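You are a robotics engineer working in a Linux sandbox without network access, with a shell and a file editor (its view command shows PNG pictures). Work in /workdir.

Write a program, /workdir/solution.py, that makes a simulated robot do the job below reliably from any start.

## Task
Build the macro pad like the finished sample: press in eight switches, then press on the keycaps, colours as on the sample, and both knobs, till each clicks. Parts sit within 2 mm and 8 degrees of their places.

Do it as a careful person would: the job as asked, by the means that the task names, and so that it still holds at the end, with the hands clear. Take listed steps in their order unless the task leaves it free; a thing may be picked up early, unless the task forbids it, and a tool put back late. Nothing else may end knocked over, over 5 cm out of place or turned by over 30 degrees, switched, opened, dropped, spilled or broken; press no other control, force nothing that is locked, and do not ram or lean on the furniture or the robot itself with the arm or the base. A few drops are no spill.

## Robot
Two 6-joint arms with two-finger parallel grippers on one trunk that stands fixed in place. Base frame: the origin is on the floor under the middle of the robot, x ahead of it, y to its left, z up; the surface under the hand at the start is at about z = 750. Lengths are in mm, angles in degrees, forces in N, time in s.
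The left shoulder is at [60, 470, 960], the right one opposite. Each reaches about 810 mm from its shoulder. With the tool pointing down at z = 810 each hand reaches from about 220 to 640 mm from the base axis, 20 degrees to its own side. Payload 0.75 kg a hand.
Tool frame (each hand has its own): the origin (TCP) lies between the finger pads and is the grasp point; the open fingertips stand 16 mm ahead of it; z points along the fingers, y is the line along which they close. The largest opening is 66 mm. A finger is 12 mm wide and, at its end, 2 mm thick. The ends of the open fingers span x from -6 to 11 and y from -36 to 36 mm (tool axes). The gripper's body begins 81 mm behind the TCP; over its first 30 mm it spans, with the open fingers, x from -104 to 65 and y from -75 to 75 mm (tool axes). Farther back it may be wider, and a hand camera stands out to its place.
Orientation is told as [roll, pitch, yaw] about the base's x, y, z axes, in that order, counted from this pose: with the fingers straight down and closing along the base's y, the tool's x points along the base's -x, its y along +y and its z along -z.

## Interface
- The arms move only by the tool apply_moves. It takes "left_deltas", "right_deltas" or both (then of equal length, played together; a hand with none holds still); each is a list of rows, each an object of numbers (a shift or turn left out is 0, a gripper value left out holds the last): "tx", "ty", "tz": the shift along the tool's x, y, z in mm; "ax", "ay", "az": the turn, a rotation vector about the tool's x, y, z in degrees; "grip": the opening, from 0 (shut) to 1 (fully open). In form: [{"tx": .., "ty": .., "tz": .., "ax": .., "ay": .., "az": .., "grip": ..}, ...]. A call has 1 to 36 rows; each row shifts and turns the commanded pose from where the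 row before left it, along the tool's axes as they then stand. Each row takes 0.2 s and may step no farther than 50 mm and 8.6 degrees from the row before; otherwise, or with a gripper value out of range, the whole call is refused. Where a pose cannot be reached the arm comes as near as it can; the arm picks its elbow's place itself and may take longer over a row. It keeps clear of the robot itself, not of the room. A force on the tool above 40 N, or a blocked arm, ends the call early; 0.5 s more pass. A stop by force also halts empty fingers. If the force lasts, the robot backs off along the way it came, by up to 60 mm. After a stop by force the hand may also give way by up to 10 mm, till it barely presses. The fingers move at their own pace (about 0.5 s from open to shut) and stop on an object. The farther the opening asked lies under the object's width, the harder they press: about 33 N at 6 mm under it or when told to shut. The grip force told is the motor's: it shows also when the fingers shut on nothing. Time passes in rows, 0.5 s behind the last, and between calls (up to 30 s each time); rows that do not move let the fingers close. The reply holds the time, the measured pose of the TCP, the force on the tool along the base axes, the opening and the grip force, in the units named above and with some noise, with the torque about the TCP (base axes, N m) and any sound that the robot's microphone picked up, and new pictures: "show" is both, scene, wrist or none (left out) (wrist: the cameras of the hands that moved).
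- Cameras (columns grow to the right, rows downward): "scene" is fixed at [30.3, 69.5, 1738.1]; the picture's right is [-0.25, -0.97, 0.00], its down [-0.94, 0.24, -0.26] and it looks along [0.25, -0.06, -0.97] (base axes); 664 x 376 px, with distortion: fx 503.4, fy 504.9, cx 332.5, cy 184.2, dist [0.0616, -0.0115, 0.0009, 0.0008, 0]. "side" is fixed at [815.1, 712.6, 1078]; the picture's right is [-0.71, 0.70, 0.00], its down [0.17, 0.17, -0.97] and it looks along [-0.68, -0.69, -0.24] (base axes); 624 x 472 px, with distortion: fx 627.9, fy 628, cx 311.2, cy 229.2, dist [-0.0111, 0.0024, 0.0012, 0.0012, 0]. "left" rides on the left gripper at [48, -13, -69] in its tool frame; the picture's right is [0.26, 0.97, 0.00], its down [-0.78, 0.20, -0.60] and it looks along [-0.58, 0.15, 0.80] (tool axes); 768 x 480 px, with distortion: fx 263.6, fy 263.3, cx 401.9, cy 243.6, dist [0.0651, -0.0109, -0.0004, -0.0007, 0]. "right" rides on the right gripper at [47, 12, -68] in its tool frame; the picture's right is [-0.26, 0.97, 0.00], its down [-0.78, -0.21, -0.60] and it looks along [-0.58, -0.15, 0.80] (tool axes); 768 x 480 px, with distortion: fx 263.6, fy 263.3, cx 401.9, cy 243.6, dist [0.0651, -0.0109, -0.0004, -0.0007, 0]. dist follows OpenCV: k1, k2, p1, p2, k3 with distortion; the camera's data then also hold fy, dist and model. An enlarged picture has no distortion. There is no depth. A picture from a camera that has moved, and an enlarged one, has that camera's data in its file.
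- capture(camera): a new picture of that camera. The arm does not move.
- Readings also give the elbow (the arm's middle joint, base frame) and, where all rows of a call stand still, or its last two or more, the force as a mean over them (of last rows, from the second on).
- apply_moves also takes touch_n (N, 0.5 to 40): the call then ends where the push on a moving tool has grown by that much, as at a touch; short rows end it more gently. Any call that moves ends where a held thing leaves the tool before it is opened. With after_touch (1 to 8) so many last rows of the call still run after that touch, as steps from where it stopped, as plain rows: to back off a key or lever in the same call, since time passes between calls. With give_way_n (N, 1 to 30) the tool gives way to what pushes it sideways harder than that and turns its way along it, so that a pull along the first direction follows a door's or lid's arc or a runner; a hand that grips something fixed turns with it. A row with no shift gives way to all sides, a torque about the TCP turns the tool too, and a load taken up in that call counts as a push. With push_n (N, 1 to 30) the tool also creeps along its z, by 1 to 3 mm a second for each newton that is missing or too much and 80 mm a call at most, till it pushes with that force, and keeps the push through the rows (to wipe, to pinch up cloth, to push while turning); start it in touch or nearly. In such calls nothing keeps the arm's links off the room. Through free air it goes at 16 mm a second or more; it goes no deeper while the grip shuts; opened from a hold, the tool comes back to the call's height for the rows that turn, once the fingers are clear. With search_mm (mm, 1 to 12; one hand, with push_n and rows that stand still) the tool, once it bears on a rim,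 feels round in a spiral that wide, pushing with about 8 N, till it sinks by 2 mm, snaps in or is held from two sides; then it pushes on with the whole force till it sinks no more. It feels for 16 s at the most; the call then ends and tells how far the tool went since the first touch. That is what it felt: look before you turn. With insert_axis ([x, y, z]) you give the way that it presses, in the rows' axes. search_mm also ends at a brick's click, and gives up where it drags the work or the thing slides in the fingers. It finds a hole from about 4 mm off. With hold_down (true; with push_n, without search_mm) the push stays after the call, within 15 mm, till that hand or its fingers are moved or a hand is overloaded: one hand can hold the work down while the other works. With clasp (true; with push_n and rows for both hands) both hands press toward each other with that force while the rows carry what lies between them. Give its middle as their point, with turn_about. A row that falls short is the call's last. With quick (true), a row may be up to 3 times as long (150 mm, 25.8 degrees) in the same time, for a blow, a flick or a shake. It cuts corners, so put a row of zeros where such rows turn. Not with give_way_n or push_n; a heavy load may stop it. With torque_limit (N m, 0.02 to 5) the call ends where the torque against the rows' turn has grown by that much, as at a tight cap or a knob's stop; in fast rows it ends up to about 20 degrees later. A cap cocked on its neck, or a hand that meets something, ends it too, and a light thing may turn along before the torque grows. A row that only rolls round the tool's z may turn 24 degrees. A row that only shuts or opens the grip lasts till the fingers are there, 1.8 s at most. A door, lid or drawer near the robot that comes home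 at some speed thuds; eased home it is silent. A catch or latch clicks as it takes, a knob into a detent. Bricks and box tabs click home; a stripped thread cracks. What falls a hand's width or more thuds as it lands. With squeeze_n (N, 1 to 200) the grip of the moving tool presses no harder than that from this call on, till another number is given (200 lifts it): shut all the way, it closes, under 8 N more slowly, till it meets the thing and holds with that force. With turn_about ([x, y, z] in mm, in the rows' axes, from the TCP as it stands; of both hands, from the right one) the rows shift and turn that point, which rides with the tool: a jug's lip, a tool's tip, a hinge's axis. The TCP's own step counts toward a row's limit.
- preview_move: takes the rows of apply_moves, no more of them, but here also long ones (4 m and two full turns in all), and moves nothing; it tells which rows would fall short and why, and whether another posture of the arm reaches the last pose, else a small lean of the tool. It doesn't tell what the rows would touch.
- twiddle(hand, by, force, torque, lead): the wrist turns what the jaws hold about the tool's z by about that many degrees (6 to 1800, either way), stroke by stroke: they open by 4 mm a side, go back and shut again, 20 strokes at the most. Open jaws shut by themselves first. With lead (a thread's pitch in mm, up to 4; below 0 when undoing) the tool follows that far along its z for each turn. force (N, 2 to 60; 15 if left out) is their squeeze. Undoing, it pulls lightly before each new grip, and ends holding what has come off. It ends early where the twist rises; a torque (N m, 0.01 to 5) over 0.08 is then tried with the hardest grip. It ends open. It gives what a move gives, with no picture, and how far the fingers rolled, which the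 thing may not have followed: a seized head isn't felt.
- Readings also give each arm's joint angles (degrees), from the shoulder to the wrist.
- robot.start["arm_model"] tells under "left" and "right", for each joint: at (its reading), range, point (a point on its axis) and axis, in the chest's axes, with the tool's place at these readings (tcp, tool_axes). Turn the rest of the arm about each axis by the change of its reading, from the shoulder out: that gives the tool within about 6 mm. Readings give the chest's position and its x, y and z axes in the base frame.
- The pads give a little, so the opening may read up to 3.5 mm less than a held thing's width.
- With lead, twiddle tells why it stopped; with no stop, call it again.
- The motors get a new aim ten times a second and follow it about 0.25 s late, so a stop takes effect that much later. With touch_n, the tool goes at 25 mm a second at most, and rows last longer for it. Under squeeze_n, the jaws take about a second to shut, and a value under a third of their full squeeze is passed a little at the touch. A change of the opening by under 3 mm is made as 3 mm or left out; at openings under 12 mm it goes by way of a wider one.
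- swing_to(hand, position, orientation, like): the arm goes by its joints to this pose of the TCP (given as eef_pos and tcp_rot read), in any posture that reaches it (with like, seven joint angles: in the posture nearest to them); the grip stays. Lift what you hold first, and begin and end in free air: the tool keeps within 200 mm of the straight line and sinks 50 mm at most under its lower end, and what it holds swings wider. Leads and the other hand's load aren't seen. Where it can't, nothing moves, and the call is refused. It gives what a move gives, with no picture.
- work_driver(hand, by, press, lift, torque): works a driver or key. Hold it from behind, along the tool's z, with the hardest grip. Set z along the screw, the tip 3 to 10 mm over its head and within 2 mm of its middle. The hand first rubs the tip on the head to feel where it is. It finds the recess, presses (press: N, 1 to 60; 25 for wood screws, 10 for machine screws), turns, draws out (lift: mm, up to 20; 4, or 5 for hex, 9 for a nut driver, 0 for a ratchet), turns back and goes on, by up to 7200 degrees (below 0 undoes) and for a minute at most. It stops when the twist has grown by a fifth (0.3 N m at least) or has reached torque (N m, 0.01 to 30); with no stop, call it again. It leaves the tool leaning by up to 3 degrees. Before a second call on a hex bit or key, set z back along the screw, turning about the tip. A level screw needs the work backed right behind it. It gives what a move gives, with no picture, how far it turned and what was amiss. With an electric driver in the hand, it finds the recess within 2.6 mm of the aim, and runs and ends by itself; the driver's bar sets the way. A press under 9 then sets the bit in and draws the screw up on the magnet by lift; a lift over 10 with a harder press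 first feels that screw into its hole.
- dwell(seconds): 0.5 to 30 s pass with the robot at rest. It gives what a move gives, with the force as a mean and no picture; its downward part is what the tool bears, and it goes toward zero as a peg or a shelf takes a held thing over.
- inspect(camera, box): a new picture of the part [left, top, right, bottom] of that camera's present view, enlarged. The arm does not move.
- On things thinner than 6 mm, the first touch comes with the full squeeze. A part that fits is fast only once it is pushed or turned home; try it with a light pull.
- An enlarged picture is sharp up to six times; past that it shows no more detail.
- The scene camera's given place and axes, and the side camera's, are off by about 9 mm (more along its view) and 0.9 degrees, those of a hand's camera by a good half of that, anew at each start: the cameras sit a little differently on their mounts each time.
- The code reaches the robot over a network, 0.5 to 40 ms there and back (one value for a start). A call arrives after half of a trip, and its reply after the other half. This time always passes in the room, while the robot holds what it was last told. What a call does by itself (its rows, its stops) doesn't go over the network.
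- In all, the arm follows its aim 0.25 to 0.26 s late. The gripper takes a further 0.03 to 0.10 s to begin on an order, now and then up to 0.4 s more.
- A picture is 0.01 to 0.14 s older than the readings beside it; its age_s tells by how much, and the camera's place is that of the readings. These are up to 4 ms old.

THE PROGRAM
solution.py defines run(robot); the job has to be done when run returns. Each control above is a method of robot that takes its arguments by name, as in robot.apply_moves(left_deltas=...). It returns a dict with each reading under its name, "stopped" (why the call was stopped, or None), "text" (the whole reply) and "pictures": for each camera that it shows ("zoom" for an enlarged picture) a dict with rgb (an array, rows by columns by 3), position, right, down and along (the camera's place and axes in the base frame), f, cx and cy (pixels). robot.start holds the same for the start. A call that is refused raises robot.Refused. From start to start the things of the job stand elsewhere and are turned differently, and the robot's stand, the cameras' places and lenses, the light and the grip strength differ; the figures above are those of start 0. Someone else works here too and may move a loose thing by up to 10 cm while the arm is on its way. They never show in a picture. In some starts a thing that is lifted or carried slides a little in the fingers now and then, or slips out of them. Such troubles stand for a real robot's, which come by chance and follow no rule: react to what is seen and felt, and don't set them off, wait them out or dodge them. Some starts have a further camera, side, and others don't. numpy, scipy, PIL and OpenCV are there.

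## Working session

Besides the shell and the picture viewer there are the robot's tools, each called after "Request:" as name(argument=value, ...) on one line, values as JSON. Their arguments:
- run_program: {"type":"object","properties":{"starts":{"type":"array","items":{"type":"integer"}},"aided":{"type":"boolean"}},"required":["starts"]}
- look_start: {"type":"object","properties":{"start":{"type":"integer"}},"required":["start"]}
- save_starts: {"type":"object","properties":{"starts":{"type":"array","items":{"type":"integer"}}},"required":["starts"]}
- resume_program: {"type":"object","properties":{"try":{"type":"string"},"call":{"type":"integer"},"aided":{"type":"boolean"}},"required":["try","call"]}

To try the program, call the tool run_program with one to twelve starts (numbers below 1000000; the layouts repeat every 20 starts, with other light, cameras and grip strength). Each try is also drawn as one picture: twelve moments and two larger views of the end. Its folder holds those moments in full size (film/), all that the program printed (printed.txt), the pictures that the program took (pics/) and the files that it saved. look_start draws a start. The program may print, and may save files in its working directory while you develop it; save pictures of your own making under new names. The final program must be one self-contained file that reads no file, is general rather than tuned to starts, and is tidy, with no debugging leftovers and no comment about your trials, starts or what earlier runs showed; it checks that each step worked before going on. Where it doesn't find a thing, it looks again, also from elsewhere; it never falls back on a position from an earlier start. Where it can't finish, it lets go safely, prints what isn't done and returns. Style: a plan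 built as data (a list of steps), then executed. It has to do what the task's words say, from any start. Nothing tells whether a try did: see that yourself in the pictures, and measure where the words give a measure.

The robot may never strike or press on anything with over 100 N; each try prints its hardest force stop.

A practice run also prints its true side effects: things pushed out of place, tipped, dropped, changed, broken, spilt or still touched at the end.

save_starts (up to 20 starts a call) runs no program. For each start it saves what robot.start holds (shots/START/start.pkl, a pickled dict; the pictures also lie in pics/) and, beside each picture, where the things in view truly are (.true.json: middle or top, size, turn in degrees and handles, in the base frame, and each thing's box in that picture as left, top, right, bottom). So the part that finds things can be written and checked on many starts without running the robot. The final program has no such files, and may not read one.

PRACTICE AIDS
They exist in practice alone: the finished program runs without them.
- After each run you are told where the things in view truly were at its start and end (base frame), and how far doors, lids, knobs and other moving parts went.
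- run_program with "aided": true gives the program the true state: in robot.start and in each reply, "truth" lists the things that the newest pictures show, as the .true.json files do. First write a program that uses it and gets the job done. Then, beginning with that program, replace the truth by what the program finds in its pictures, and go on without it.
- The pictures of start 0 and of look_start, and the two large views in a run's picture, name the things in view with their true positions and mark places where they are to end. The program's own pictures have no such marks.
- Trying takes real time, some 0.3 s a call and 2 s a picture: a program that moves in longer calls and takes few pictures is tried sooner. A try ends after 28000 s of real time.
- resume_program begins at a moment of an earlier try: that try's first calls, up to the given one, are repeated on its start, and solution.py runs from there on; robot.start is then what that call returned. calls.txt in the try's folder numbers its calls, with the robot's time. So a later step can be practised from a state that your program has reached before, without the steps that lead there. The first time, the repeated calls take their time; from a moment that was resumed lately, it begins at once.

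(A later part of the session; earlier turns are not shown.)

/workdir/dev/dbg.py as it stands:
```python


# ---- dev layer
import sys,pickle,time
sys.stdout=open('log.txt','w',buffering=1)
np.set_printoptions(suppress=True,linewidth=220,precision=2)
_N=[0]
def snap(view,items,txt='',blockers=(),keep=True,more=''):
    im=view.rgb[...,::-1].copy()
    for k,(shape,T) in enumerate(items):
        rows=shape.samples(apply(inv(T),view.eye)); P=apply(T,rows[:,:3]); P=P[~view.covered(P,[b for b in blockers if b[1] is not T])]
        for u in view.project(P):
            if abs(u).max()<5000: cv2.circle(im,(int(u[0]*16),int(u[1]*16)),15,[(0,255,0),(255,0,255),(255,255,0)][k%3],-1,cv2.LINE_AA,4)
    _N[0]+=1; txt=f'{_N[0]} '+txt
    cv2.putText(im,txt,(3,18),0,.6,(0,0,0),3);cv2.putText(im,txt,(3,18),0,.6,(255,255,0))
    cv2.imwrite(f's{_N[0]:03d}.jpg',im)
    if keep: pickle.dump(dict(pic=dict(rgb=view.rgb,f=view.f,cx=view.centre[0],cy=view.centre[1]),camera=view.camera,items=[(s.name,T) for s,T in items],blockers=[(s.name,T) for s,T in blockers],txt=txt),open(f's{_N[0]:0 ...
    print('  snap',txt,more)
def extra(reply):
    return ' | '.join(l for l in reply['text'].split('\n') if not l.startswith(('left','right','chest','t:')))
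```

Request:
run_program(starts=[2])

```text
start 2: the program ran to its end; ended at 68 s after 50 calls; force stops 0; side effects: none; picture: runs/022_start2/film.png
truly, at the start (base frame, mm): macro pad case middle [398.0, 114.0, 765.0], turned -82.0 degrees; key switch middle [271.0, 119.0, 758.0], turned -91.0 degrees; red blank keycap middle [337.0, -197.0, 755.0], turned 46.0 degrees; key switch middle [484.0, 413.0, 758.0], turned 2.0 degrees; white blank keycap middle [298.0, 73.0, 755.0], turned -103.0 degrees; key switch middle [443.0, 420.0, 758.0], turned -126.0 degrees; teal blank keycap middle [262.0, -86.0, 760.0], turned 162.0 degrees; key switch middle [329.0, 460.0, 758.0], turned 166.0 degrees; yellow blank keycap middle [473.0, 252.0, 755.0], turned -42.0 degrees; key switch middle [310.0, 166.0, 758.0], turned 15.0 degrees; teal blank keycap middle [379.0, -137.0, 755.0], turned -136.0 degrees; key switch middle [231.0, 93.0, 758.0], turned 130.0 degrees; yellow blank keycap middle [236.0, 256.0, 755.0], turned -21.0 degrees; key switch middle [241.0, 159.0, 758.0], turned -90.0 degrees; white blank keycap middle [242.0, 0.0, 760.0], turned 120.0 degrees; key switch middle [502.0, 362.0, 758.0], turned 25.0 degrees
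truly, at the end (base frame, mm): macro pad case middle [450.0, 124.0, 765.0], turned -81.0 degrees; key switch middle [271.0, 119.0, 758.0], turned -91.0 degrees; red blank keycap middle [337.0, -197.0, 755.0], turned 46.0 degrees; key switch middle [484.0, 413.0, 758.0], turned 2.0 degrees; white blank keycap middle [298.0, 73.0, 755.0], turned -103.0 degrees; key switch middle [443.0, 420.0, 758.0], turned -126.0 degrees; teal blank keycap middle [262.0, -86.0, 760.0], turned 162.0 degrees; key switch middle [329.0, 460.0, 758.0], turned 166.0 degrees; yellow blank keycap middle [473.0, 252.0, 755.0], turned -42.0 degrees; key switch middle [310.0, 166.0, 758.0], turned 15.0 degrees; teal blank keycap middle [379.0, -137.0, 755.0], turned -136.0 degrees; key switch middle [231.0, 93.0, 758.0], turned 130.0 degrees; yellow blank keycap middle [236.0, 256.0, 755.0], turned -21.0 degrees; key switch middle [241.0, 159.0, 758.0], turned -90.0 degrees; white blank keycap middle [242.0, 0.0, 760.0], turned 120.0 degrees; key switch middle [502.0, 362.0, 758.0], turned 25.0 degrees
```

```bash
cd /workdir; cat runs/022_start2/log.txt
```

```text
start 0.0 [ 421.4  317.2 1059.7] cam-read [ 0. -0. -0.  0.  0.  0.] fk-read [ 0.24  0.18  0.31 -0.07  0.    0.05] dq [ 0.  0. -0. -0.  0.  0.]
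dwell 4.6 [ 421.3  316.9 1059.7] cam-read [-0.09  0.01  0.01  0.04 -0.03 -0.1 ] fk-read [ 0.2   0.16  0.31  0.04 -0.06 -0.05] dq [ 0.03 -0.02  0.03 -0.05 -0.02 -0.07]
dwell 9.2 [ 421.4  317.  1059.7] cam-read [-0.2   0.01  0.    0.03 -0.03 -0.08] fk-read [-0.04 -0.26  0.31 -0.06 -0.02 -0.05] dq [ 0.03 -0.04  0.06 -0.04 -0.03 -0.05]
dwell 13.8 [ 421.5  317.  1059.7] cam-read [-0.21  0.12 -0.1   0.02 -0.02 -0.06] fk-read [ 0.13  0.37  0.31 -0.06 -0.02  0.05] dq [ 0.01 -0.05  0.09 -0.03 -0.05 -0.05]
there 17.9 [375.4 152.8 829.9] cam-read [ 0.57  0.55 -0.23 -0.07 -0.11 -0.1 ] fk-read [ 0.4   0.16 -0.16 -0.04 -0.04  0.04] dq [-0.09 -0.04  0.13 -0.03 -0.21 -0.17]
dwell 24.5 [374.3 152.9 828.3] cam-read [ 0.26  0.49 -0.18 -0.03 -0.08 -0.05] fk-read [ 0.13  0.33 -0.21  0.01 -0.01  0.04] dq [-0.05 -0.05  0.13 -0.04 -0.15 -0.07]
dwell 31.1 [373.6 153.1 827.2] cam-read [ 0.73  0.67 -0.16 -0.05 -0.09 -0.06] fk-read [ 0.22  0.75 -0.32  0.07  0.02  0.04] dq [-0.11 -0.03  0.09 -0.04 -0.16 -0.15]
dwell 37.7 [373.6 153.2 826.1] cam-read [ 0.43  0.5  -0.01 -0.11 -0.04 -0.09] fk-read [ 0.3   0.56 -0.   -0.03  0.    0.04] dq [-0.1  -0.07  0.12  0.05 -0.16 -0.23]
(0, 0, -10) 38.9 [374.6 152.2 819.1] cam-read [ 0.47  0.7   0.04 -0.07 -0.01 -0.04] fk-read [ 0.27  0.16 -0.03 -0.05  0.05 -0.  ] dq [-0.13 -0.06  0.1   0.05 -0.1  -0.19]
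(0, 0, -3) 39.7 [374.4 152.2 817.2] cam-read [ 0.71  0.77 -0.45 -0.08 -0.06 -0.02] fk-read [ 0.36  0.27  0.15 -0.08 -0.04  0.09] dq [-0.14 -0.01  0.13  0.02 -0.22 -0.17]
(0, 0, -3) 40.7 [375.2 151.6 814.9] cam-read [ 0.44  0.33 -0.09 -0.07 -0.11 -0.09] fk-read [-0.15 -0.23  0.11 -0.04 -0.02  0.01] dq [-0.06 -0.05  0.11 -0.03 -0.19 -0.13]
(3, 0, 0) 41.5 [377.6 152.4 813.8] cam-read [ 0.61  0.52  0.   -0.03 -0.05 -0.07] fk-read [ 0.4   0.14 -0.14 -0.01  0.03  0.09] dq [-0.09 -0.02  0.04 -0.02 -0.07 -0.16]
(0, -19, 0) 43.1 [377.2 132.9 813.5] cam-read [ 0.56  0.35 -0.21 -0.02 -0.05 -0.01] fk-read [ 0.15 -0.27  0.33 -0.02 -0.01 -0.  ] dq [-0.07  0.02  0.02 -0.03 -0.08 -0.06]
(0, -19, 0) 44.7 [378.1 114.6 813.9] cam-read [ 0.43  0.37 -0.13 -0.11 -0.03 -0.01] fk-read [ 0.18  0.02  0.03 -0.04  0.03  0.1 ] dq [-0.09 -0.04  0.11  0.05 -0.17 -0.12]
(54, 0, 0) 46.4 [431.2 113.5 812.9] cam-read [ 0.26  0.39 -0.03 -0.1  -0.09 -0.1 ] fk-read [-0.1  -0.04  0.35 -0.03 -0.05 -0.09] dq [-0.05 -0.1   0.21  0.01 -0.24 -0.16]
(0, 19, 0) 48.0 [430.2 134.9 808.3] cam-read [ 0.47  0.69 -0.19  0.01 -0.04 -0.06] fk-read [-0.05  0.36 -0.52  0.08  0.06 -0.  ] dq [-0.08 -0.02  0.08 -0.04 -0.09 -0.12]
(0, 19, 0) 49.6 [432.9 153.6 812.6] cam-read [ 0.69  0.48  0.07 -0.   -0.11 -0.06] fk-read [ 0.44  0.31  0.31  0.04 -0.06  0.  ] dq [-0.06 -0.02  0.03 -0.09 -0.09 -0.08]
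(-54, 0, 16) 51.4 [378.7 151.9 831.5] cam-read [ 0.49  0.34 -0.09 -0.08 -0.07 -0.01] fk-read [ 0.38  0.27  0.19 -0.02 -0.06  0.05] dq [-0.08 -0.03  0.08  0.01 -0.15 -0.09]
yaw-60 52.9 [376.8 152.8 828. ] cam-read [ 0.16  0.64 -0.42 -0.03 -0.04 -0.01] fk-read [-0.28 -0.15 -0.41 -0.01  0.03 -0.01] dq [-0.07 -0.04  0.16 -0.01 -0.17 -0.08]
yaw-30 54.6 [377.9 150.  834.6] cam-read [ 0.32  0.29 -0.25  0.07 -0.1   0.04] fk-read [ 0.17 -0.25 -0.1   0.06 -0.   -0.08] dq [-0.    0.02  0.02 -0.14 -0.06  0.11]
yaw0 56.4 [377.2 153.3 829. ] cam-read [-0.05 -0.12 -0.45 -0.01  0.03 -0.04] fk-read [ 0.07 -0.2  -0.29 -0.06  0.04 -0.01] dq [ 0.01  0.06 -0.01  0.03 -0.04 -0.05]
yaw30 58.2 [378.4 150.6 830. ] cam-read [-0.21 -0.45 -0.56  0.04  0.07 -0.05] fk-read [ 0.28  0.18 -0.13  0.02  0.06  0.06] dq [ 0.05  0.13 -0.11  0.02  0.06 -0.01]
yaw98 61.0 [377.3 152.5 830.6] cam-read [ 0.6  -0.96 -0.14 -0.    0.03 -0.09] fk-read [ 0.18  0.37  0.02  0.09 -0.02 -0.05] dq [ 0.02  0.2  -0.32  0.03  0.14 -0.08]
back 66.6 [373.8 153.7 828.8] cam-read [ 0.34  0.63 -0.12  0.01 -0.03 -0.14] fk-read [-0.15 -0.1   0.07  0.01  0.07 -0.  ] dq [-0.07 -0.03  0.08 -0.04 -0.07 -0.2 ]
grip 67.8 [373.5 153.6 828.8] cam-read [ 0.24  0.59 -0.19 -0.09 -0.04 -0.1 ] fk-read [ 0.01 -0.13  0.08 -0.08  0.02 -0.01] dq [-0.09 -0.07  0.17  0.03 -0.19 -0.2 ]
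```

```bash
cd /workdir; wc -l src/*.py dev/trace.py dev/dbg.py; cat src/10_base.py src/20_shapes.py
```

```text
  104 src/10_base.py
  148 src/20_shapes.py
  172 src/30_fit.py
  160 src/35_find.py
  200 src/40_chain.py
  263 src/50_arm.py
  108 src/60_grasp.py
  286 src/70_bench.py
  293 src/80_job.py
   72 dev/trace.py
   20 dev/dbg.py
 1826 total
import itertools
from dataclasses import dataclass, field

import cv2
import numpy as np
from scipy.spatial import ConvexHull
from scipy.spatial.transform import Rotation


class Trouble(Exception):
    """Something didn't go as planned."""


class Lost(Trouble):
    """A thing wasn't found where it was looked for."""


class Unreachable(Trouble):
    """The arm can't take a pose."""


# ---------------------------------------------------------------- geometry

UP = np.array([0.0, 0.0, 1.0])
TOOL_DOWN = np.diag([-1.0, 1.0, -1.0])


def unit(v):
    v = np.asarray(v, float)
    return v / (np.linalg.norm(v, axis=-1, keepdims=True) + 1e-12)


def rot(degrees):
    """Rotation matrix of a rotation vector."""
    return cv2.Rodrigues(np.radians(np.asarray(degrees, float)))[0]


def rotvec(R):
    return Rotation.from_matrix(R[:3, :3]).as_rotvec(degrees=True)


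def rot_between(a, b):
    """The smallest rotation that takes direction a to direction b."""
    axis = np.cross(a, b)
    return rot(unit(axis) * np.degrees(np.arctan2(np.linalg.norm(axis), np.dot(a, b))))


def angle(a, b):
    return float(np.degrees(np.arccos(np.clip(unit(a) @ unit(b), -1, 1))))


def pose(p=(0, 0, 0), R=None):
    T = np.eye(4)
    T[:3, 3] = p
    if R is not None:
        T[:3, :3] = R
    return T


def flat_pose(p, yaw=0.0):
    return pose(p, rot([0, 0, yaw]))


def inv(T):
    return pose(-T[:3, :3].T @ T[:3, 3], T[:3, :3].T)


def apply(T, points):
    return np.asarray(points, float) @ T[:3, :3].T + T[:3, 3]


def shifted(T, d):
    return pose(T[:3, 3] + d, T[:3, :3])


def gap(A, B):
    """Shift (mm) and turn (degrees) that take pose A to pose B, in their common frame."""
    return np.r_[B[:3, 3] - A[:3, 3], rotvec(B[:3, :3] @ A[:3, :3].T)]


def moved(T, d):
    return pose(T[:3, 3] + d[:3], rot(d[3:]) @ T[:3, :3])


def between(A, B, share):
    return moved(A, share * gap(A, B))


def yaw_of(T):
    return float(np.degrees(np.arctan2(T[1, 0], T[0, 0])))


def wrap(degrees, period=360):
    return (degrees + period / 2) % period - period / 2


def box_corners(*spans):
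    return np.array(list(itertools.product(*spans)), float)


def norm(v):
    return float(np.linalg.norm(v))


# ---------------------------------------------------------------- shapes of the things (mm)

DESK = 750.0
PLATE_HEIGHT = 18.0
CASE_HALF = np.array([64.0, 46.0])
PITCH = 19.05
KEYS = [np.array([-45.0 + PITCH * i, y]) for y in (-27.0, 27.0) for i in range(4)]
SHAFTS = [np.array([45.0, y]) for y in (-24.0, 24.0)]
ANY, BRIGHT, DARK, RED, BLUE = range(5)  # how the inner side of an edge differs from the outer one


def ring(half, radius, z, centre=(0, 0), steps=5):
    """Corners of a rounded rectangle, anticlockwise."""
    t = np.radians(np.arange(4)[:, None] * 90 + np.linspace(0, 90, steps)).ravel()
    corner = np.repeat([[1, 1], [-1, 1], [-1, -1], [1, -1]], steps, 0) * (np.asarray(half) - radius)
    return np.c_[corner + radius * np.c_[np.cos(t), np.sin(t)] + centre, np.full(len(t), z)]


def circle(radius, z, centre=(0, 0), steps=32):
    t = np.arange(steps) * 2 * np.pi / steps
    return np.c_[radius * np.c_[np.cos(t), np.sin(t)] + centre, np.full(steps, z)]


def edges(loop, kind=ANY, step=1.0, margin=0.0):
    """Samples along a closed loop. Each row: point, tangent, kind of edge."""
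    span = np.roll(loop, -1, 0) - loop
    length = np.linalg.norm(span, axis=1)
    keep = length > 2 * margin + 0.25
    loop, span, length = loop[keep], span[keep], length[keep]
    count = np.maximum(1, np.round((length - 2 * margin) / step)).astype(int)
    side = np.repeat(np.arange(len(loop)), count)
    share = (np.arange(len(side)) - (np.cumsum(count) - count)[side] + 0.5) / count[side]
    tangent = unit(span)[side]
    along = margin + share * (length[side] - 2 * margin)
    return np.c_[loop[side] + tangent * along[:, None], tangent, np.full(len(side), kind)]


class Solid:
    """A convex body."""

    def __init__(self, *loops):
        self.corners = np.vstack(loops)
        self.planes = np.unique(ConvexHull(self.corners).equations.round(4), axis=0)

    def hides(self, points, eye, margin):
        """Which points have this body, grown by margin, between them and the eye."""
        depth = margin - self.planes[:, 3] - points @ self.planes[:, :3].T
        rate = (eye - points) @ self.planes[:, :3].T
        cut = depth / np.where(abs(rate) < 1e-9, 1e-9, rate)
        return np.where(rate < 0, cut, 0).max(1) < np.where(rate > 0, cut, 1).min(1)

    def distance(self, points):
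        """About how far the points lie outside."""
        return (points @ self.planes[:, :3].T + self.planes[:, 3]).max(-1)

    def outline(self, eye, step=1.0):
        """Edge samples along the silhouette, anticlockwise as seen from the eye."""
        axes = rot_between(UP, unit(eye - self.corners.mean(0)))
        rays = (self.corners - eye) @ axes
        flat = (1000 * rays[:, :2] / -rays[:, 2:]).astype(np.float32)
        return edges(self.corners[cv2.convexHull(flat, returnPoints=False).ravel()], ANY, step)


@dataclass(eq=False)
class Shape:
    name: str
    solids: list  # the bodies that it is made of
    creases: np.ndarray  # edge samples that are fixed on it
    outlined: list = field(default_factory=list)  # the bodies whose silhouettes count as edges
    lowest: float = -np.inf  # edges below this z don't count

    def __post_init__(self):
        self.corners = np.vstack([s.corners for s in self.solids])
        self.hull = Solid(self.corners)
        self.height = self.corners[:, 2].max()
        self.centre = (self.corners.min(0) + self.corners.max(0)) / 2

    def hides(self, points, eye, margin):
        return np.any([s.hides(points, eye, margin) for s in self.solids], axis=0)

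    def samples(self, eye):
        rows = np.vstack([self.creases] + [s.outline(eye) for s in self.outlined])
        rows = rows[rows[:, 2] > self.lowest]
        return rows[~self.hides(rows[:, :3], eye, -0.08)]


def make_switch():
    base = Solid(ring(6.9, 0.5, 0.0), ring(6.9, 0.5, 5.0))
    flange = Solid(ring(7.8, 0.8, 5.0), ring(7.8, 0.8, 6.0))
    top = Solid(ring(7.35, 0.8, 6.0), ring(6.5, 1.0, 11.15), ring(6.08, 0.8, 11.58))
    bars = [Solid(ring(h, 0.1, 11.6, steps=2), ring(h, 0.1, 15.17, steps=2)) for h in ((2.0, 0.66), (0.66, 2.0))]
    creases = np.vstack([
        edges(ring(3.32, 0, 11.6), RED, 0.5, 0.4),
        edges(ring(6.08, 0.8, 11.58), BRIGHT, 1.2, 0.3),
        edges(ring(6.5, 1.0, 11.15), ANY, 1.2, 0.3),
        edges(ring(7.8, 0.8, 6.0), ANY, 1.0, 0.3),
        edges(ring(7.8, 0.8, 5.0), BRIGHT, 1.2, 0.3)])
    return Shape("switch", [base, flange, top] + bars, creases, bars)


def make_cap():
    body = Solid(ring(9.0, 1.08, 0.0), ring(8.82, 1.08, 2.47), ring(7.25, 1.95, 10.87))
    return Shape("cap", [body], edges(ring(7.25, 1.95, 10.87), ANY, 1.0), [body])


def make_knob():
    body = Solid(circle(9.5, 0.0), circle(10.0, 0.6), circle(10.0, 15.0), circle(9.04, 16.0))
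    return Shape("knob", [body], np.vstack([edges(circle(9.04, 16.0, steps=48)), edges(circle(10.0, 15.0))]), [body])


def make_case():
    """Its origin is the middle of the plate's top; x points to the knobs' end."""
    body = Solid(ring(CASE_HALF, 4.0, -PLATE_HEIGHT), ring(CASE_HALF, 4.0, -0.8), ring(CASE_HALF - 0.8, 3.5, -0.01))
    shafts = [Solid(circle(3.0, 0.0, c, 12), circle(3.0, 11.6, c, 12), circle(2.4, 12.0, c, 12)) for c in SHAFTS]
    creases = [edges(ring((35.0, 10.0), 0, 0.0, (-16.42, 0)), ANY, 2.0, 1.0),
               edges(ring(CASE_HALF - 0.3, 4.0, -0.35), BLUE, 4.0, 1.0)]
    creases += [edges(ring(7.75, 0, 0.0, c), DARK, 2.2, 1.0) for c in KEYS]
    creases += [edges(circle(5.5, 1.5, c, 16), ANY, 3.0) for c in SHAFTS]
    creases += [edges(circle(1.95, 0.05, (x, y), 8), ANY, 3.0) for x in (-59.55, 59.55) for y in (-41.5, 41.5)]
    return Shape("case", [body] + shafts, np.vstack(creases))


def make_sample():
    """The case with all its caps and knobs on."""
    tops = [Solid(apply(seat, shape.corners)) for shape in (CAP, KNOB) for seat in SEATS[shape]]
    return Shape("sample", CASE.solids + tops, CASE.creases[CASE.creases[:, 6] != DARK],
                 [top for top in tops if top.corners[:, 0].max() > 40])


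SWITCH, CAP, KNOB, CASE = make_switch(), make_cap(), make_knob(), make_case()
SEATS = {SWITCH: [pose([*c, -5.0]) for c in KEYS], CAP: [pose([*c, 5.3]) for c in KEYS],
         KNOB: [pose([*c, 2.0]) for c in SHAFTS]}
SAMPLE = make_sample()


def finger(side, opening):
    """The last 14 mm of one finger, in the tool's frame."""
    tip = np.array([[7.85, 0, 16], [7.85, 1.53, 16], [-2.14, 1.53, 16], [-2.14, 0, 16]])
    slope = np.array([[0.15, 0.09, -1], [0.19, 0.46, -1], [-0.34, 0.46, -1], [-0.34, 0.09, -1]])
    return (np.vstack([tip, tip + 45 * slope]) + [0, opening / 2 - 0.09, 0]) * [1, side, 1]


def make_fingers(opening):
    """Both fingers, in the tool's frame. Only their ends have edges, as they bulge farther up."""
    bodies = [Solid(finger(side, opening)) for side in (-1, 1)]
    return Shape("fingers", bodies, np.zeros((0, 7)), bodies, lowest=2.0)
```

```bash
cd /workdir; cat src/30_fit.py src/35_find.py
```

```text
# ---------------------------------------------------------------- fitting shapes to pictures

CONTRAST = np.array([[0, 0, 0], [0.58, 0.58, 0.58], [-0.58, -0.58, -0.58], [0.82, -0.41, -0.41], [-0.71, 0, 0.71]])


class View:
    """An undistorted picture together with the believed pose of its camera."""

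    def __init__(self, picture, camera):
        self.rgb = picture["rgb"]
        self.f = picture["f"]
        self.centre = np.array([picture["cx"], picture["cy"]])
        self.camera = camera
        self.soft = cv2.GaussianBlur(np.sqrt(self.rgb.astype(np.float32) + 6), (0, 0), 0.8)

    def reduced(self, point, scale):
        """The same view with no more than so many pixels per mm at a point."""
        share = scale / self.scale(point)
        if share > 0.9:
            return self
        rgb = cv2.resize(self.rgb, None, fx=share, fy=share, interpolation=cv2.INTER_AREA)
        cx, cy = (self.centre + 0.5) * share - 0.5
        return View({"rgb": rgb, "f": self.f * share, "cx": cx, "cy": cy}, self.camera)

    @property
    def eye(self):
        return self.camera[:3, 3]

    def project(self, points):
        p = apply(inv(self.camera), points)
        return p[..., :2] / np.maximum(p[..., 2:], 1.0) * self.f + self.centre

    def rays(self, pixels):
        flat = (np.asarray(pixels, float) - self.centre) / self.f
        return np.concatenate([flat, np.ones_like(flat[..., :1])], -1) @ self.camera[:3, :3].T

    def on_level(self, pixels, z):
        """Where the pixels' rays meet the height z."""
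        rays = self.rays(pixels)
        return self.eye + rays * (z - self.eye[2]) / np.minimum(rays[..., 2:], -1e-3)

    def inside(self, pixels, margin=2):
        size = np.array(self.rgb.shape[1::-1])
        return np.all((pixels > margin) & (pixels < size - 1 - margin), axis=-1)

    def scale(self, point):
        """Pixels per mm at a point."""
        return self.f / max(apply(inv(self.camera), point)[2], 1.0)

    def read(self, pixels, image=None):
        pixels = pixels.astype(np.float32)
        image = self.soft if image is None else image
        return cv2.remap(image, pixels[..., 0], pixels[..., 1], cv2.INTER_LINEAR, borderMode=cv2.BORDER_REPLICATE)

    def covered(self, points, blockers, margin=0.6):
        """Which points lie behind one of the (shape, pose) pairs."""
        hidden = np.zeros(len(points), bool)
        for shape, T in blockers:
            back = inv(T)
            hidden |= shape.hides(apply(back, points), apply(back, self.eye), margin)
        return hidden


class Edges:
    """The picture's edge strength across each visible edge sample of a shape at a pose."""

    def __init__(self, view, shape, T, reach, blockers=()):
        rows = shape.samples(apply(inv(T), view.eye))
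        self.total = len(rows)
        points = apply(T, rows[:, :3])
        pixels = view.project(points)
        keep = view.inside(pixels, 3) & ~view.covered(points, blockers)
        self.rows, self.points, self.pixels = rows[keep], points[keep], pixels[keep]
        self.view, self.reach = view, int(np.ceil(reach))
        if len(self.rows) < 8:
            raise Lost(f"too little of the {shape.name} is in view")
        tangent = unit(view.project(self.points + 0.1 * self.rows[:, 3:6] @ T[:3, :3].T) - self.pixels)
        self.normal = np.c_[-tangent[:, 1], tangent[:, 0]]
        across = np.arange(-self.reach - 2, self.reach + 3)
        line = self.pixels[:, None] + across[:, None] * self.normal[:, None]
        profile = sum(view.read(line + k * tangent[:, None]) for k in (-1.5, 0, 1.5)) / 3
        step = profile[:, :-2] - profile[:, 2:]
        kind = self.rows[:, 6].astype(int)
        signed = np.maximum(np.einsum("nsc,nc->ns", step, CONTRAST[kind]), 0)
        self.strength = np.where((kind == ANY)[:, None], np.linalg.norm(step, axis=2), signed)
        self.strength *= view.inside(line[:, 1:-1], 0)

    def jacobian(self, points, pivot):
        """Pixels across each edge per mm and per degree (about the pivot) of the shape's motion."""
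        axes = self.view.camera[:3, :3]
        p = (points - self.view.eye) @ axes
        pull = np.c_[self.normal, -(self.normal * p[:, :2]).sum(1) / p[:, 2]] * self.view.f / p[:, 2:]
        pull = pull @ axes.T
        return np.c_[pull, np.radians(np.cross(points - pivot, pull))]

    def peaks(self, count=4, floor=0.3):
        """Offsets and strengths of the strongest edges across each sample."""
        a, b, c = self.strength[:, :-2], self.strength[:, 1:-1], self.strength[:, 2:]
        height = np.where((b >= a) & (b > c) & (b > floor), b, 0)
        offset = np.arange(-self.reach, self.reach + 1) + 0.5 * (a - c) / np.minimum(a - 2 * b + c, -1e-6)
        best = np.argsort(-height, axis=1)[:, :count]
        return np.take_along_axis(offset, best, 1), np.take_along_axis(height, best, 1)

    def votes(self, offsets, blur):
        """How well edges are met if the samples move by these offsets (one row of them for each guess)."""
        place, height = self.peaks(6)
        grid = np.arange(-self.reach - 1, self.reach + 2)
        near = np.exp(-0.5 * ((grid[:, None] - place[:, None]) / blur) ** 2)
        merit = (near * (height / (height + 1.0))[:, None]).max(2)
        merit[:, [0, -1]] = 0
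        index = np.clip(np.rint(offsets).astype(int) + self.reach + 1, 0, len(grid) - 1)
        return merit[np.arange(len(merit)), index].mean(-1)


@dataclass
class Fit:
    pose: np.ndarray
    score: float  # share of the visible edge samples that lie on an edge of the picture
    visible: float  # share of the edge samples that nothing else hides
    spread: np.ndarray  # covariance of shift and turn about the shape's centre


def information(shift, turn, axes=np.eye(3)):
    """Inverse covariance of a pose, from its standard deviations along the given axes."""
    result = np.zeros((6, 6))
    result[:3, :3] = axes @ np.diag(1 / (np.ones(3) * shift) ** 2) @ axes.T
    result[3:, 3:] = axes @ np.diag(1 / (np.ones(3) * turn) ** 2) @ axes.T
    return result


def refine(view, shape, T, prior, info, blockers=(), reaches=(6, 3, 2)):
    """Pull the shape onto the picture's edges, held near the prior pose by the information matrix."""
    middle = pose(shape.centre)
    for reach in reaches:
        seen = Edges(view, shape, T, reach + 1, blockers)
        place, height = seen.peaks()
        merit = height / (height + 0.7)
        index = np.arange(len(place))
        for width in np.geomspace(0.7 * reach, max(0.3 * reach, 0.7), 4):
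            points = apply(T, seen.rows[:, :3])
            miss = place - ((view.project(points) - seen.pixels) * seen.normal).sum(1)[:, None]
            weight = merit / (1 + (miss / width) ** 2) ** 2
            pick = weight.argmax(1)
            miss, weight = miss[index, pick], weight[index, pick]
            J = seen.jacobian(points, apply(T, shape.centre))
            noise = max(width, 0.8) ** 2
            H = J.T @ (J * weight[:, None]) / noise + info
            pull = J.T @ (weight * miss) / noise + info @ gap(T @ middle, prior @ middle)
            T = moved(T @ middle, np.linalg.solve(H, pull)) @ inv(middle)
    hit = (merit[index, pick] > 0) * np.exp(-0.5 * (miss / 0.8) ** 2) * np.sqrt(merit[index, pick])
    return Fit(T, float(hit.mean()), len(hit) / seen.total, np.linalg.inv(H))


def locate(view, shape, guess, info, blockers=(), reach=4.0, tries=3, prior=None):
    """Search up to reach mm around the guess, then refine the best few places."""
    pivot = apply(guess, shape.centre)
    scale = view.scale(pivot)
    span = max(reach * scale, 3.0)
    seen = Edges(view, shape, guess, 1.42 * span, blockers)
    pitch = max(1.0, span / 14)
    steps = np.arange(-np.ceil(span / pitch), np.ceil(span / pitch) + 1) * pitch
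    shifts = np.stack(np.meshgrid(steps, steps), -1)
    score = seen.votes(shifts @ seen.normal.T, max(1.5, pitch)).astype(np.float32)
    tops = np.argwhere(score == cv2.dilate(score, np.ones((3, 3))))
    tops = sorted(tops, key=lambda ij: -score[tuple(ij)])[:tries]
    fits = []
    for ij in tops:
        start = shifted(guess, view.camera[:3, :2] @ shifts[tuple(ij)] / scale)
        fits.append(refine(view, shape, start, guess if prior is None else prior, info, blockers))
    return max(fits, key=lambda fit: fit.score)


# ---------------------------------------------------------------- finding things in pictures

SURE = {SWITCH: 0.5, CAP: 0.63, KNOB: 0.63}  # the score from which on a fit tells what the thing is


class Map:
    """A view redrawn as if from straight above, true to scale at one level. Rows run along x, columns along y."""

    def __init__(self, view, centre, half, scale):
        x, y = (np.arange(-h, h, 1 / scale) for h in half)
        self.points = np.stack(np.meshgrid(x, y, [0.0], indexing="ij"), -1)[:, :, 0] + centre
        self.scale = scale
        view = view.reduced(centre, 1.4 * scale)
        pixels = view.project(self.points)
        self.valid = view.inside(pixels, 1)
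        self.rgb = view.read(pixels, view.rgb).astype(np.float32)

    def offsets(self, half):
        """The x and y (mm) of the cells of a square filter."""
        steps = np.arange(-int(half * self.scale), int(half * self.scale) + 1) / self.scale
        return np.stack(np.meshgrid(steps, steps, indexing="ij"), -1)

    def mean(self, image, mask):
        """The image's mean under a mask, for each place of the mask."""
        return cv2.filter2D(image, -1, (mask / mask.sum()).astype(np.float32), borderType=cv2.BORDER_REPLICATE)

    def peaks(self, merit, floor, spacing):
        """The cells where the merit is highest within spacing mm, best first."""
        size = 2 * int(spacing * self.scale) + 1
        tops = (merit == cv2.dilate(merit, np.ones((size, size)))) & (merit > floor) & self.valid
        return sorted(map(tuple, np.argwhere(tops)), key=lambda cell: -merit[cell])


def pad_guesses(view, centre):
    """Rough poses of whatever has a pad's blue rim."""
    top = Map(view, np.r_[centre[:2], DESK + PLATE_HEIGHT], (260, 340), 0.5)
    blueness = np.clip(np.log((top.rgb[..., 2] + 8) / (top.rgb[..., 0] + 8)), -0.4, 0.3) * top.valid
    yaws = np.arange(0, 180, 6)
    merits = []
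    for yaw in yaws:
        beyond = (abs(top.offsets(100) @ rot([0, 0, yaw])[:2, :2]) - CASE_HALF).max(-1)
        merits.append(top.mean(blueness, abs(beyond + 4) < 4) - top.mean(blueness, abs(beyond - 10) < 6))
    merits = np.array(merits)
    return [flat_pose(top.points[cell], yaws[merits[:, cell[0], cell[1]].argmax()])
            for cell in top.peaks(merits.max(0), 0.2, 40)[:4]]


def fit_pad(view, shape, guesses, blockers=(), reach=12.0):
    """Coarse to fine, so that the camera's pose may be some degrees off."""
    centre = guesses[0][:3, 3]
    coarse = view.reduced(centre, 1.0)
    fit = max((locate(coarse, shape, guess, information([15, 15, 8], [4, 4, 8]), blockers, reach) for guess in guesses),
              key=lambda f: f.score)
    return unslipped(view, shape, fit, blockers)


def unslipped(view, shape, fit, blockers):
    """Refine a pad's fit, trying also one key's pitch to either side, where many of its edges match as well."""
    coarse = view.reduced(fit.pose[:3, 3], 2.0)
    starts = [fit.pose @ pose([shift, 0, 0]) for shift in (0, -PITCH, PITCH)]
    fit = max((refine(coarse, shape, T, T, information(10, 5), blockers) for T in starts), key=lambda f: f.score)
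    return refine(view, shape, fit.pose, fit.pose, information(10, 5), blockers)


def tones(rgb):
    """Redness, blueness and brightness, on scales on which shading and wood grain are small."""
    r, g, b = np.moveaxis(np.log(np.asarray(rgb, np.float32) + 12), -1, 0)
    return np.stack([r - g, 0.7 * (b - g), 0.35 * np.maximum(r, g)], -1)


def spots(view, centre, half, level=DESK + 9):
    """Places where something of a part's size, and not dark, stands out from all around it; the clearest first."""
    top = Map(view, np.r_[centre[:2], level], half, 1.0)
    image = tones(top.rgb)
    sharp, smooth = cv2.GaussianBlur(image, (0, 0), 0.9), cv2.GaussianBlur(image, (0, 0), 2.4)
    contrasts = []
    for direction in np.radians(np.arange(0, 360, 36)):
        step = np.float32([[1, 0, 19 * np.cos(direction)], [0, 1, 19 * np.sin(direction)]])
        difference = sharp - cv2.warpAffine(smooth, step, smooth.shape[1::-1], borderMode=cv2.BORDER_REPLICATE)
        contrasts.append(np.linalg.norm(difference, axis=-1))
    light = np.clip(1 + (sharp[..., 2] - np.median(sharp[top.valid, 2]) + 0.1) / 0.15, 0, 1)
    merit = top.mean(np.sort(contrasts, axis=0)[1:4].mean(0) * light, np.linalg.norm(top.offsets(7), axis=-1) < 7)
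    merit = cv2.GaussianBlur(merit, (0, 0), 2.0)
    return [(top.points[cell], merit[cell]) for cell in top.peaks(merit, 0.09, 9)]


def upright(shape, point):
    """Poses of a part that stands with its middle at a point, at every turn that looks different."""
    return [flat_pose(point - shape.centre, yaw) for yaw in ([0] if shape is KNOB else [0, 30, 60])]


def tilted(shape, T, degrees, ways):
    """The pose tilted about the part's middle in so many directions."""
    turns = [rot([0, 0, yaw]) @ [degrees, 0, 0] for yaw in np.arange(ways) * 360 / ways]
    return [moved(T @ pose(shape.centre), np.r_[0, 0, 0, turn]) @ pose(-shape.centre) for turn in turns]


def fit_part(view, shape, guesses, blockers=(), reach=6.0, depths=(0,), slack=(2.0, 6.0)):
    """The best fit from several guesses, each tried at several depths. The slack is in height and in tilt."""
    centre = apply(guesses[0], shape.centre)
    coarse = view.reduced(centre, 3.0)
    held = information([10, 10, 0.5 * slack[0]], [0.5 * slack[1], 0.5 * slack[1], 15])
    loose = information([10, 10, 2 * slack[0]], [slack[1], slack[1], 15])
    fits = [locate(coarse, shape, shifted(guess, depth * unit(centre - view.eye)), held, blockers, reach, 2)
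            for guess in guesses for depth in depths]
    fits = sorted(fits, key=lambda f: -f.score)[:3]
    for finer in dict.fromkeys([view.reduced(centre, 6.0), view]):
        fits = [refine(finer, shape, fit.pose, fit.pose, loose, blockers) for fit in fits]
    return max(fits, key=lambda f: f.score)


def face(view, T, height, half=5.0):
    """The colours on a square in the middle of a part's top, 0.25 mm apart."""
    steps = np.arange(-half, half + 0.1, 0.25)
    points = np.stack(np.meshgrid(steps, steps, [height]), -1)[:, :, 0]
    return view.read(view.project(apply(T, points)), view.rgb)


def hue(view, T):
    """The colour of a cap's top, whatever its brightness: near zero for white, else of length one."""
    tone = tones(np.median(face(view, T, CAP.height), axis=(0, 1)))[:2]
    return tone / max(norm(tone), 0.45)


def lettering(view, T):
    """How strongly thin strokes show on a cap's top."""
    grey = cv2.GaussianBlur(np.log(face(view, T, CAP.height, 5.5).mean(-1, dtype=np.float32) + 20), (0, 0), 1.0)
    size = np.ones((7, 7))
    return np.percentile(cv2.morphologyEx(grey, cv2.MORPH_CLOSE, size) - cv2.morphologyEx(grey, cv2.MORPH_OPEN, size), 96)




def margin(shape, fit):
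    """By how much a fit is better than those that other things get."""
    return fit.score - SURE[shape] - max(0.0, 0.75 - fit.visible)


def identify(view, point, floor, blockers, reach=7.0):
    """The shape and the fit of the part that best explains what is seen at a point, standing or leaning."""
    def guesses(shape, lift):
        return upright(shape, view.on_level(view.project(point), floor + lift + shape.centre[2]))

    fits = {shape: fit_part(view, shape, guesses(shape, 2), blockers, reach, (-3, 3) if shape is KNOB else (0,))
            for shape in SURE}
    if max(margin(*item) for item in fits.items()) < 0.06:
        for shape in [shape for shape in fits if fits[shape].score > 0.25]:
            leaning = [T for guess in guesses(shape, 4) for T in tilted(shape, guess, 22, 6)]
            other = fit_part(view, shape, leaning, blockers, reach, slack=(2, 12))
            fits[shape] = max(fits[shape], other, key=lambda fit: fit.score)
    return max(fits.items(), key=lambda item: margin(*item))


def roughness(top, radius):
    """For each cell of a map, how much the most striking feature within the radius stands out."""
    image = cv2.GaussianBlur(tones(top.rgb), (0, 0), 1.5 * top.scale)
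    detail = np.linalg.norm(image - cv2.GaussianBlur(image, (0, 0), 6 * top.scale), axis=-1)
    dark = image[..., 2] < np.median(image[top.valid, 2]) - 0.25
    detail[dark | ~top.valid] = 1
    return cv2.dilate(detail, (np.linalg.norm(top.offsets(radius), axis=-1) <= radius).astype(np.uint8))
```

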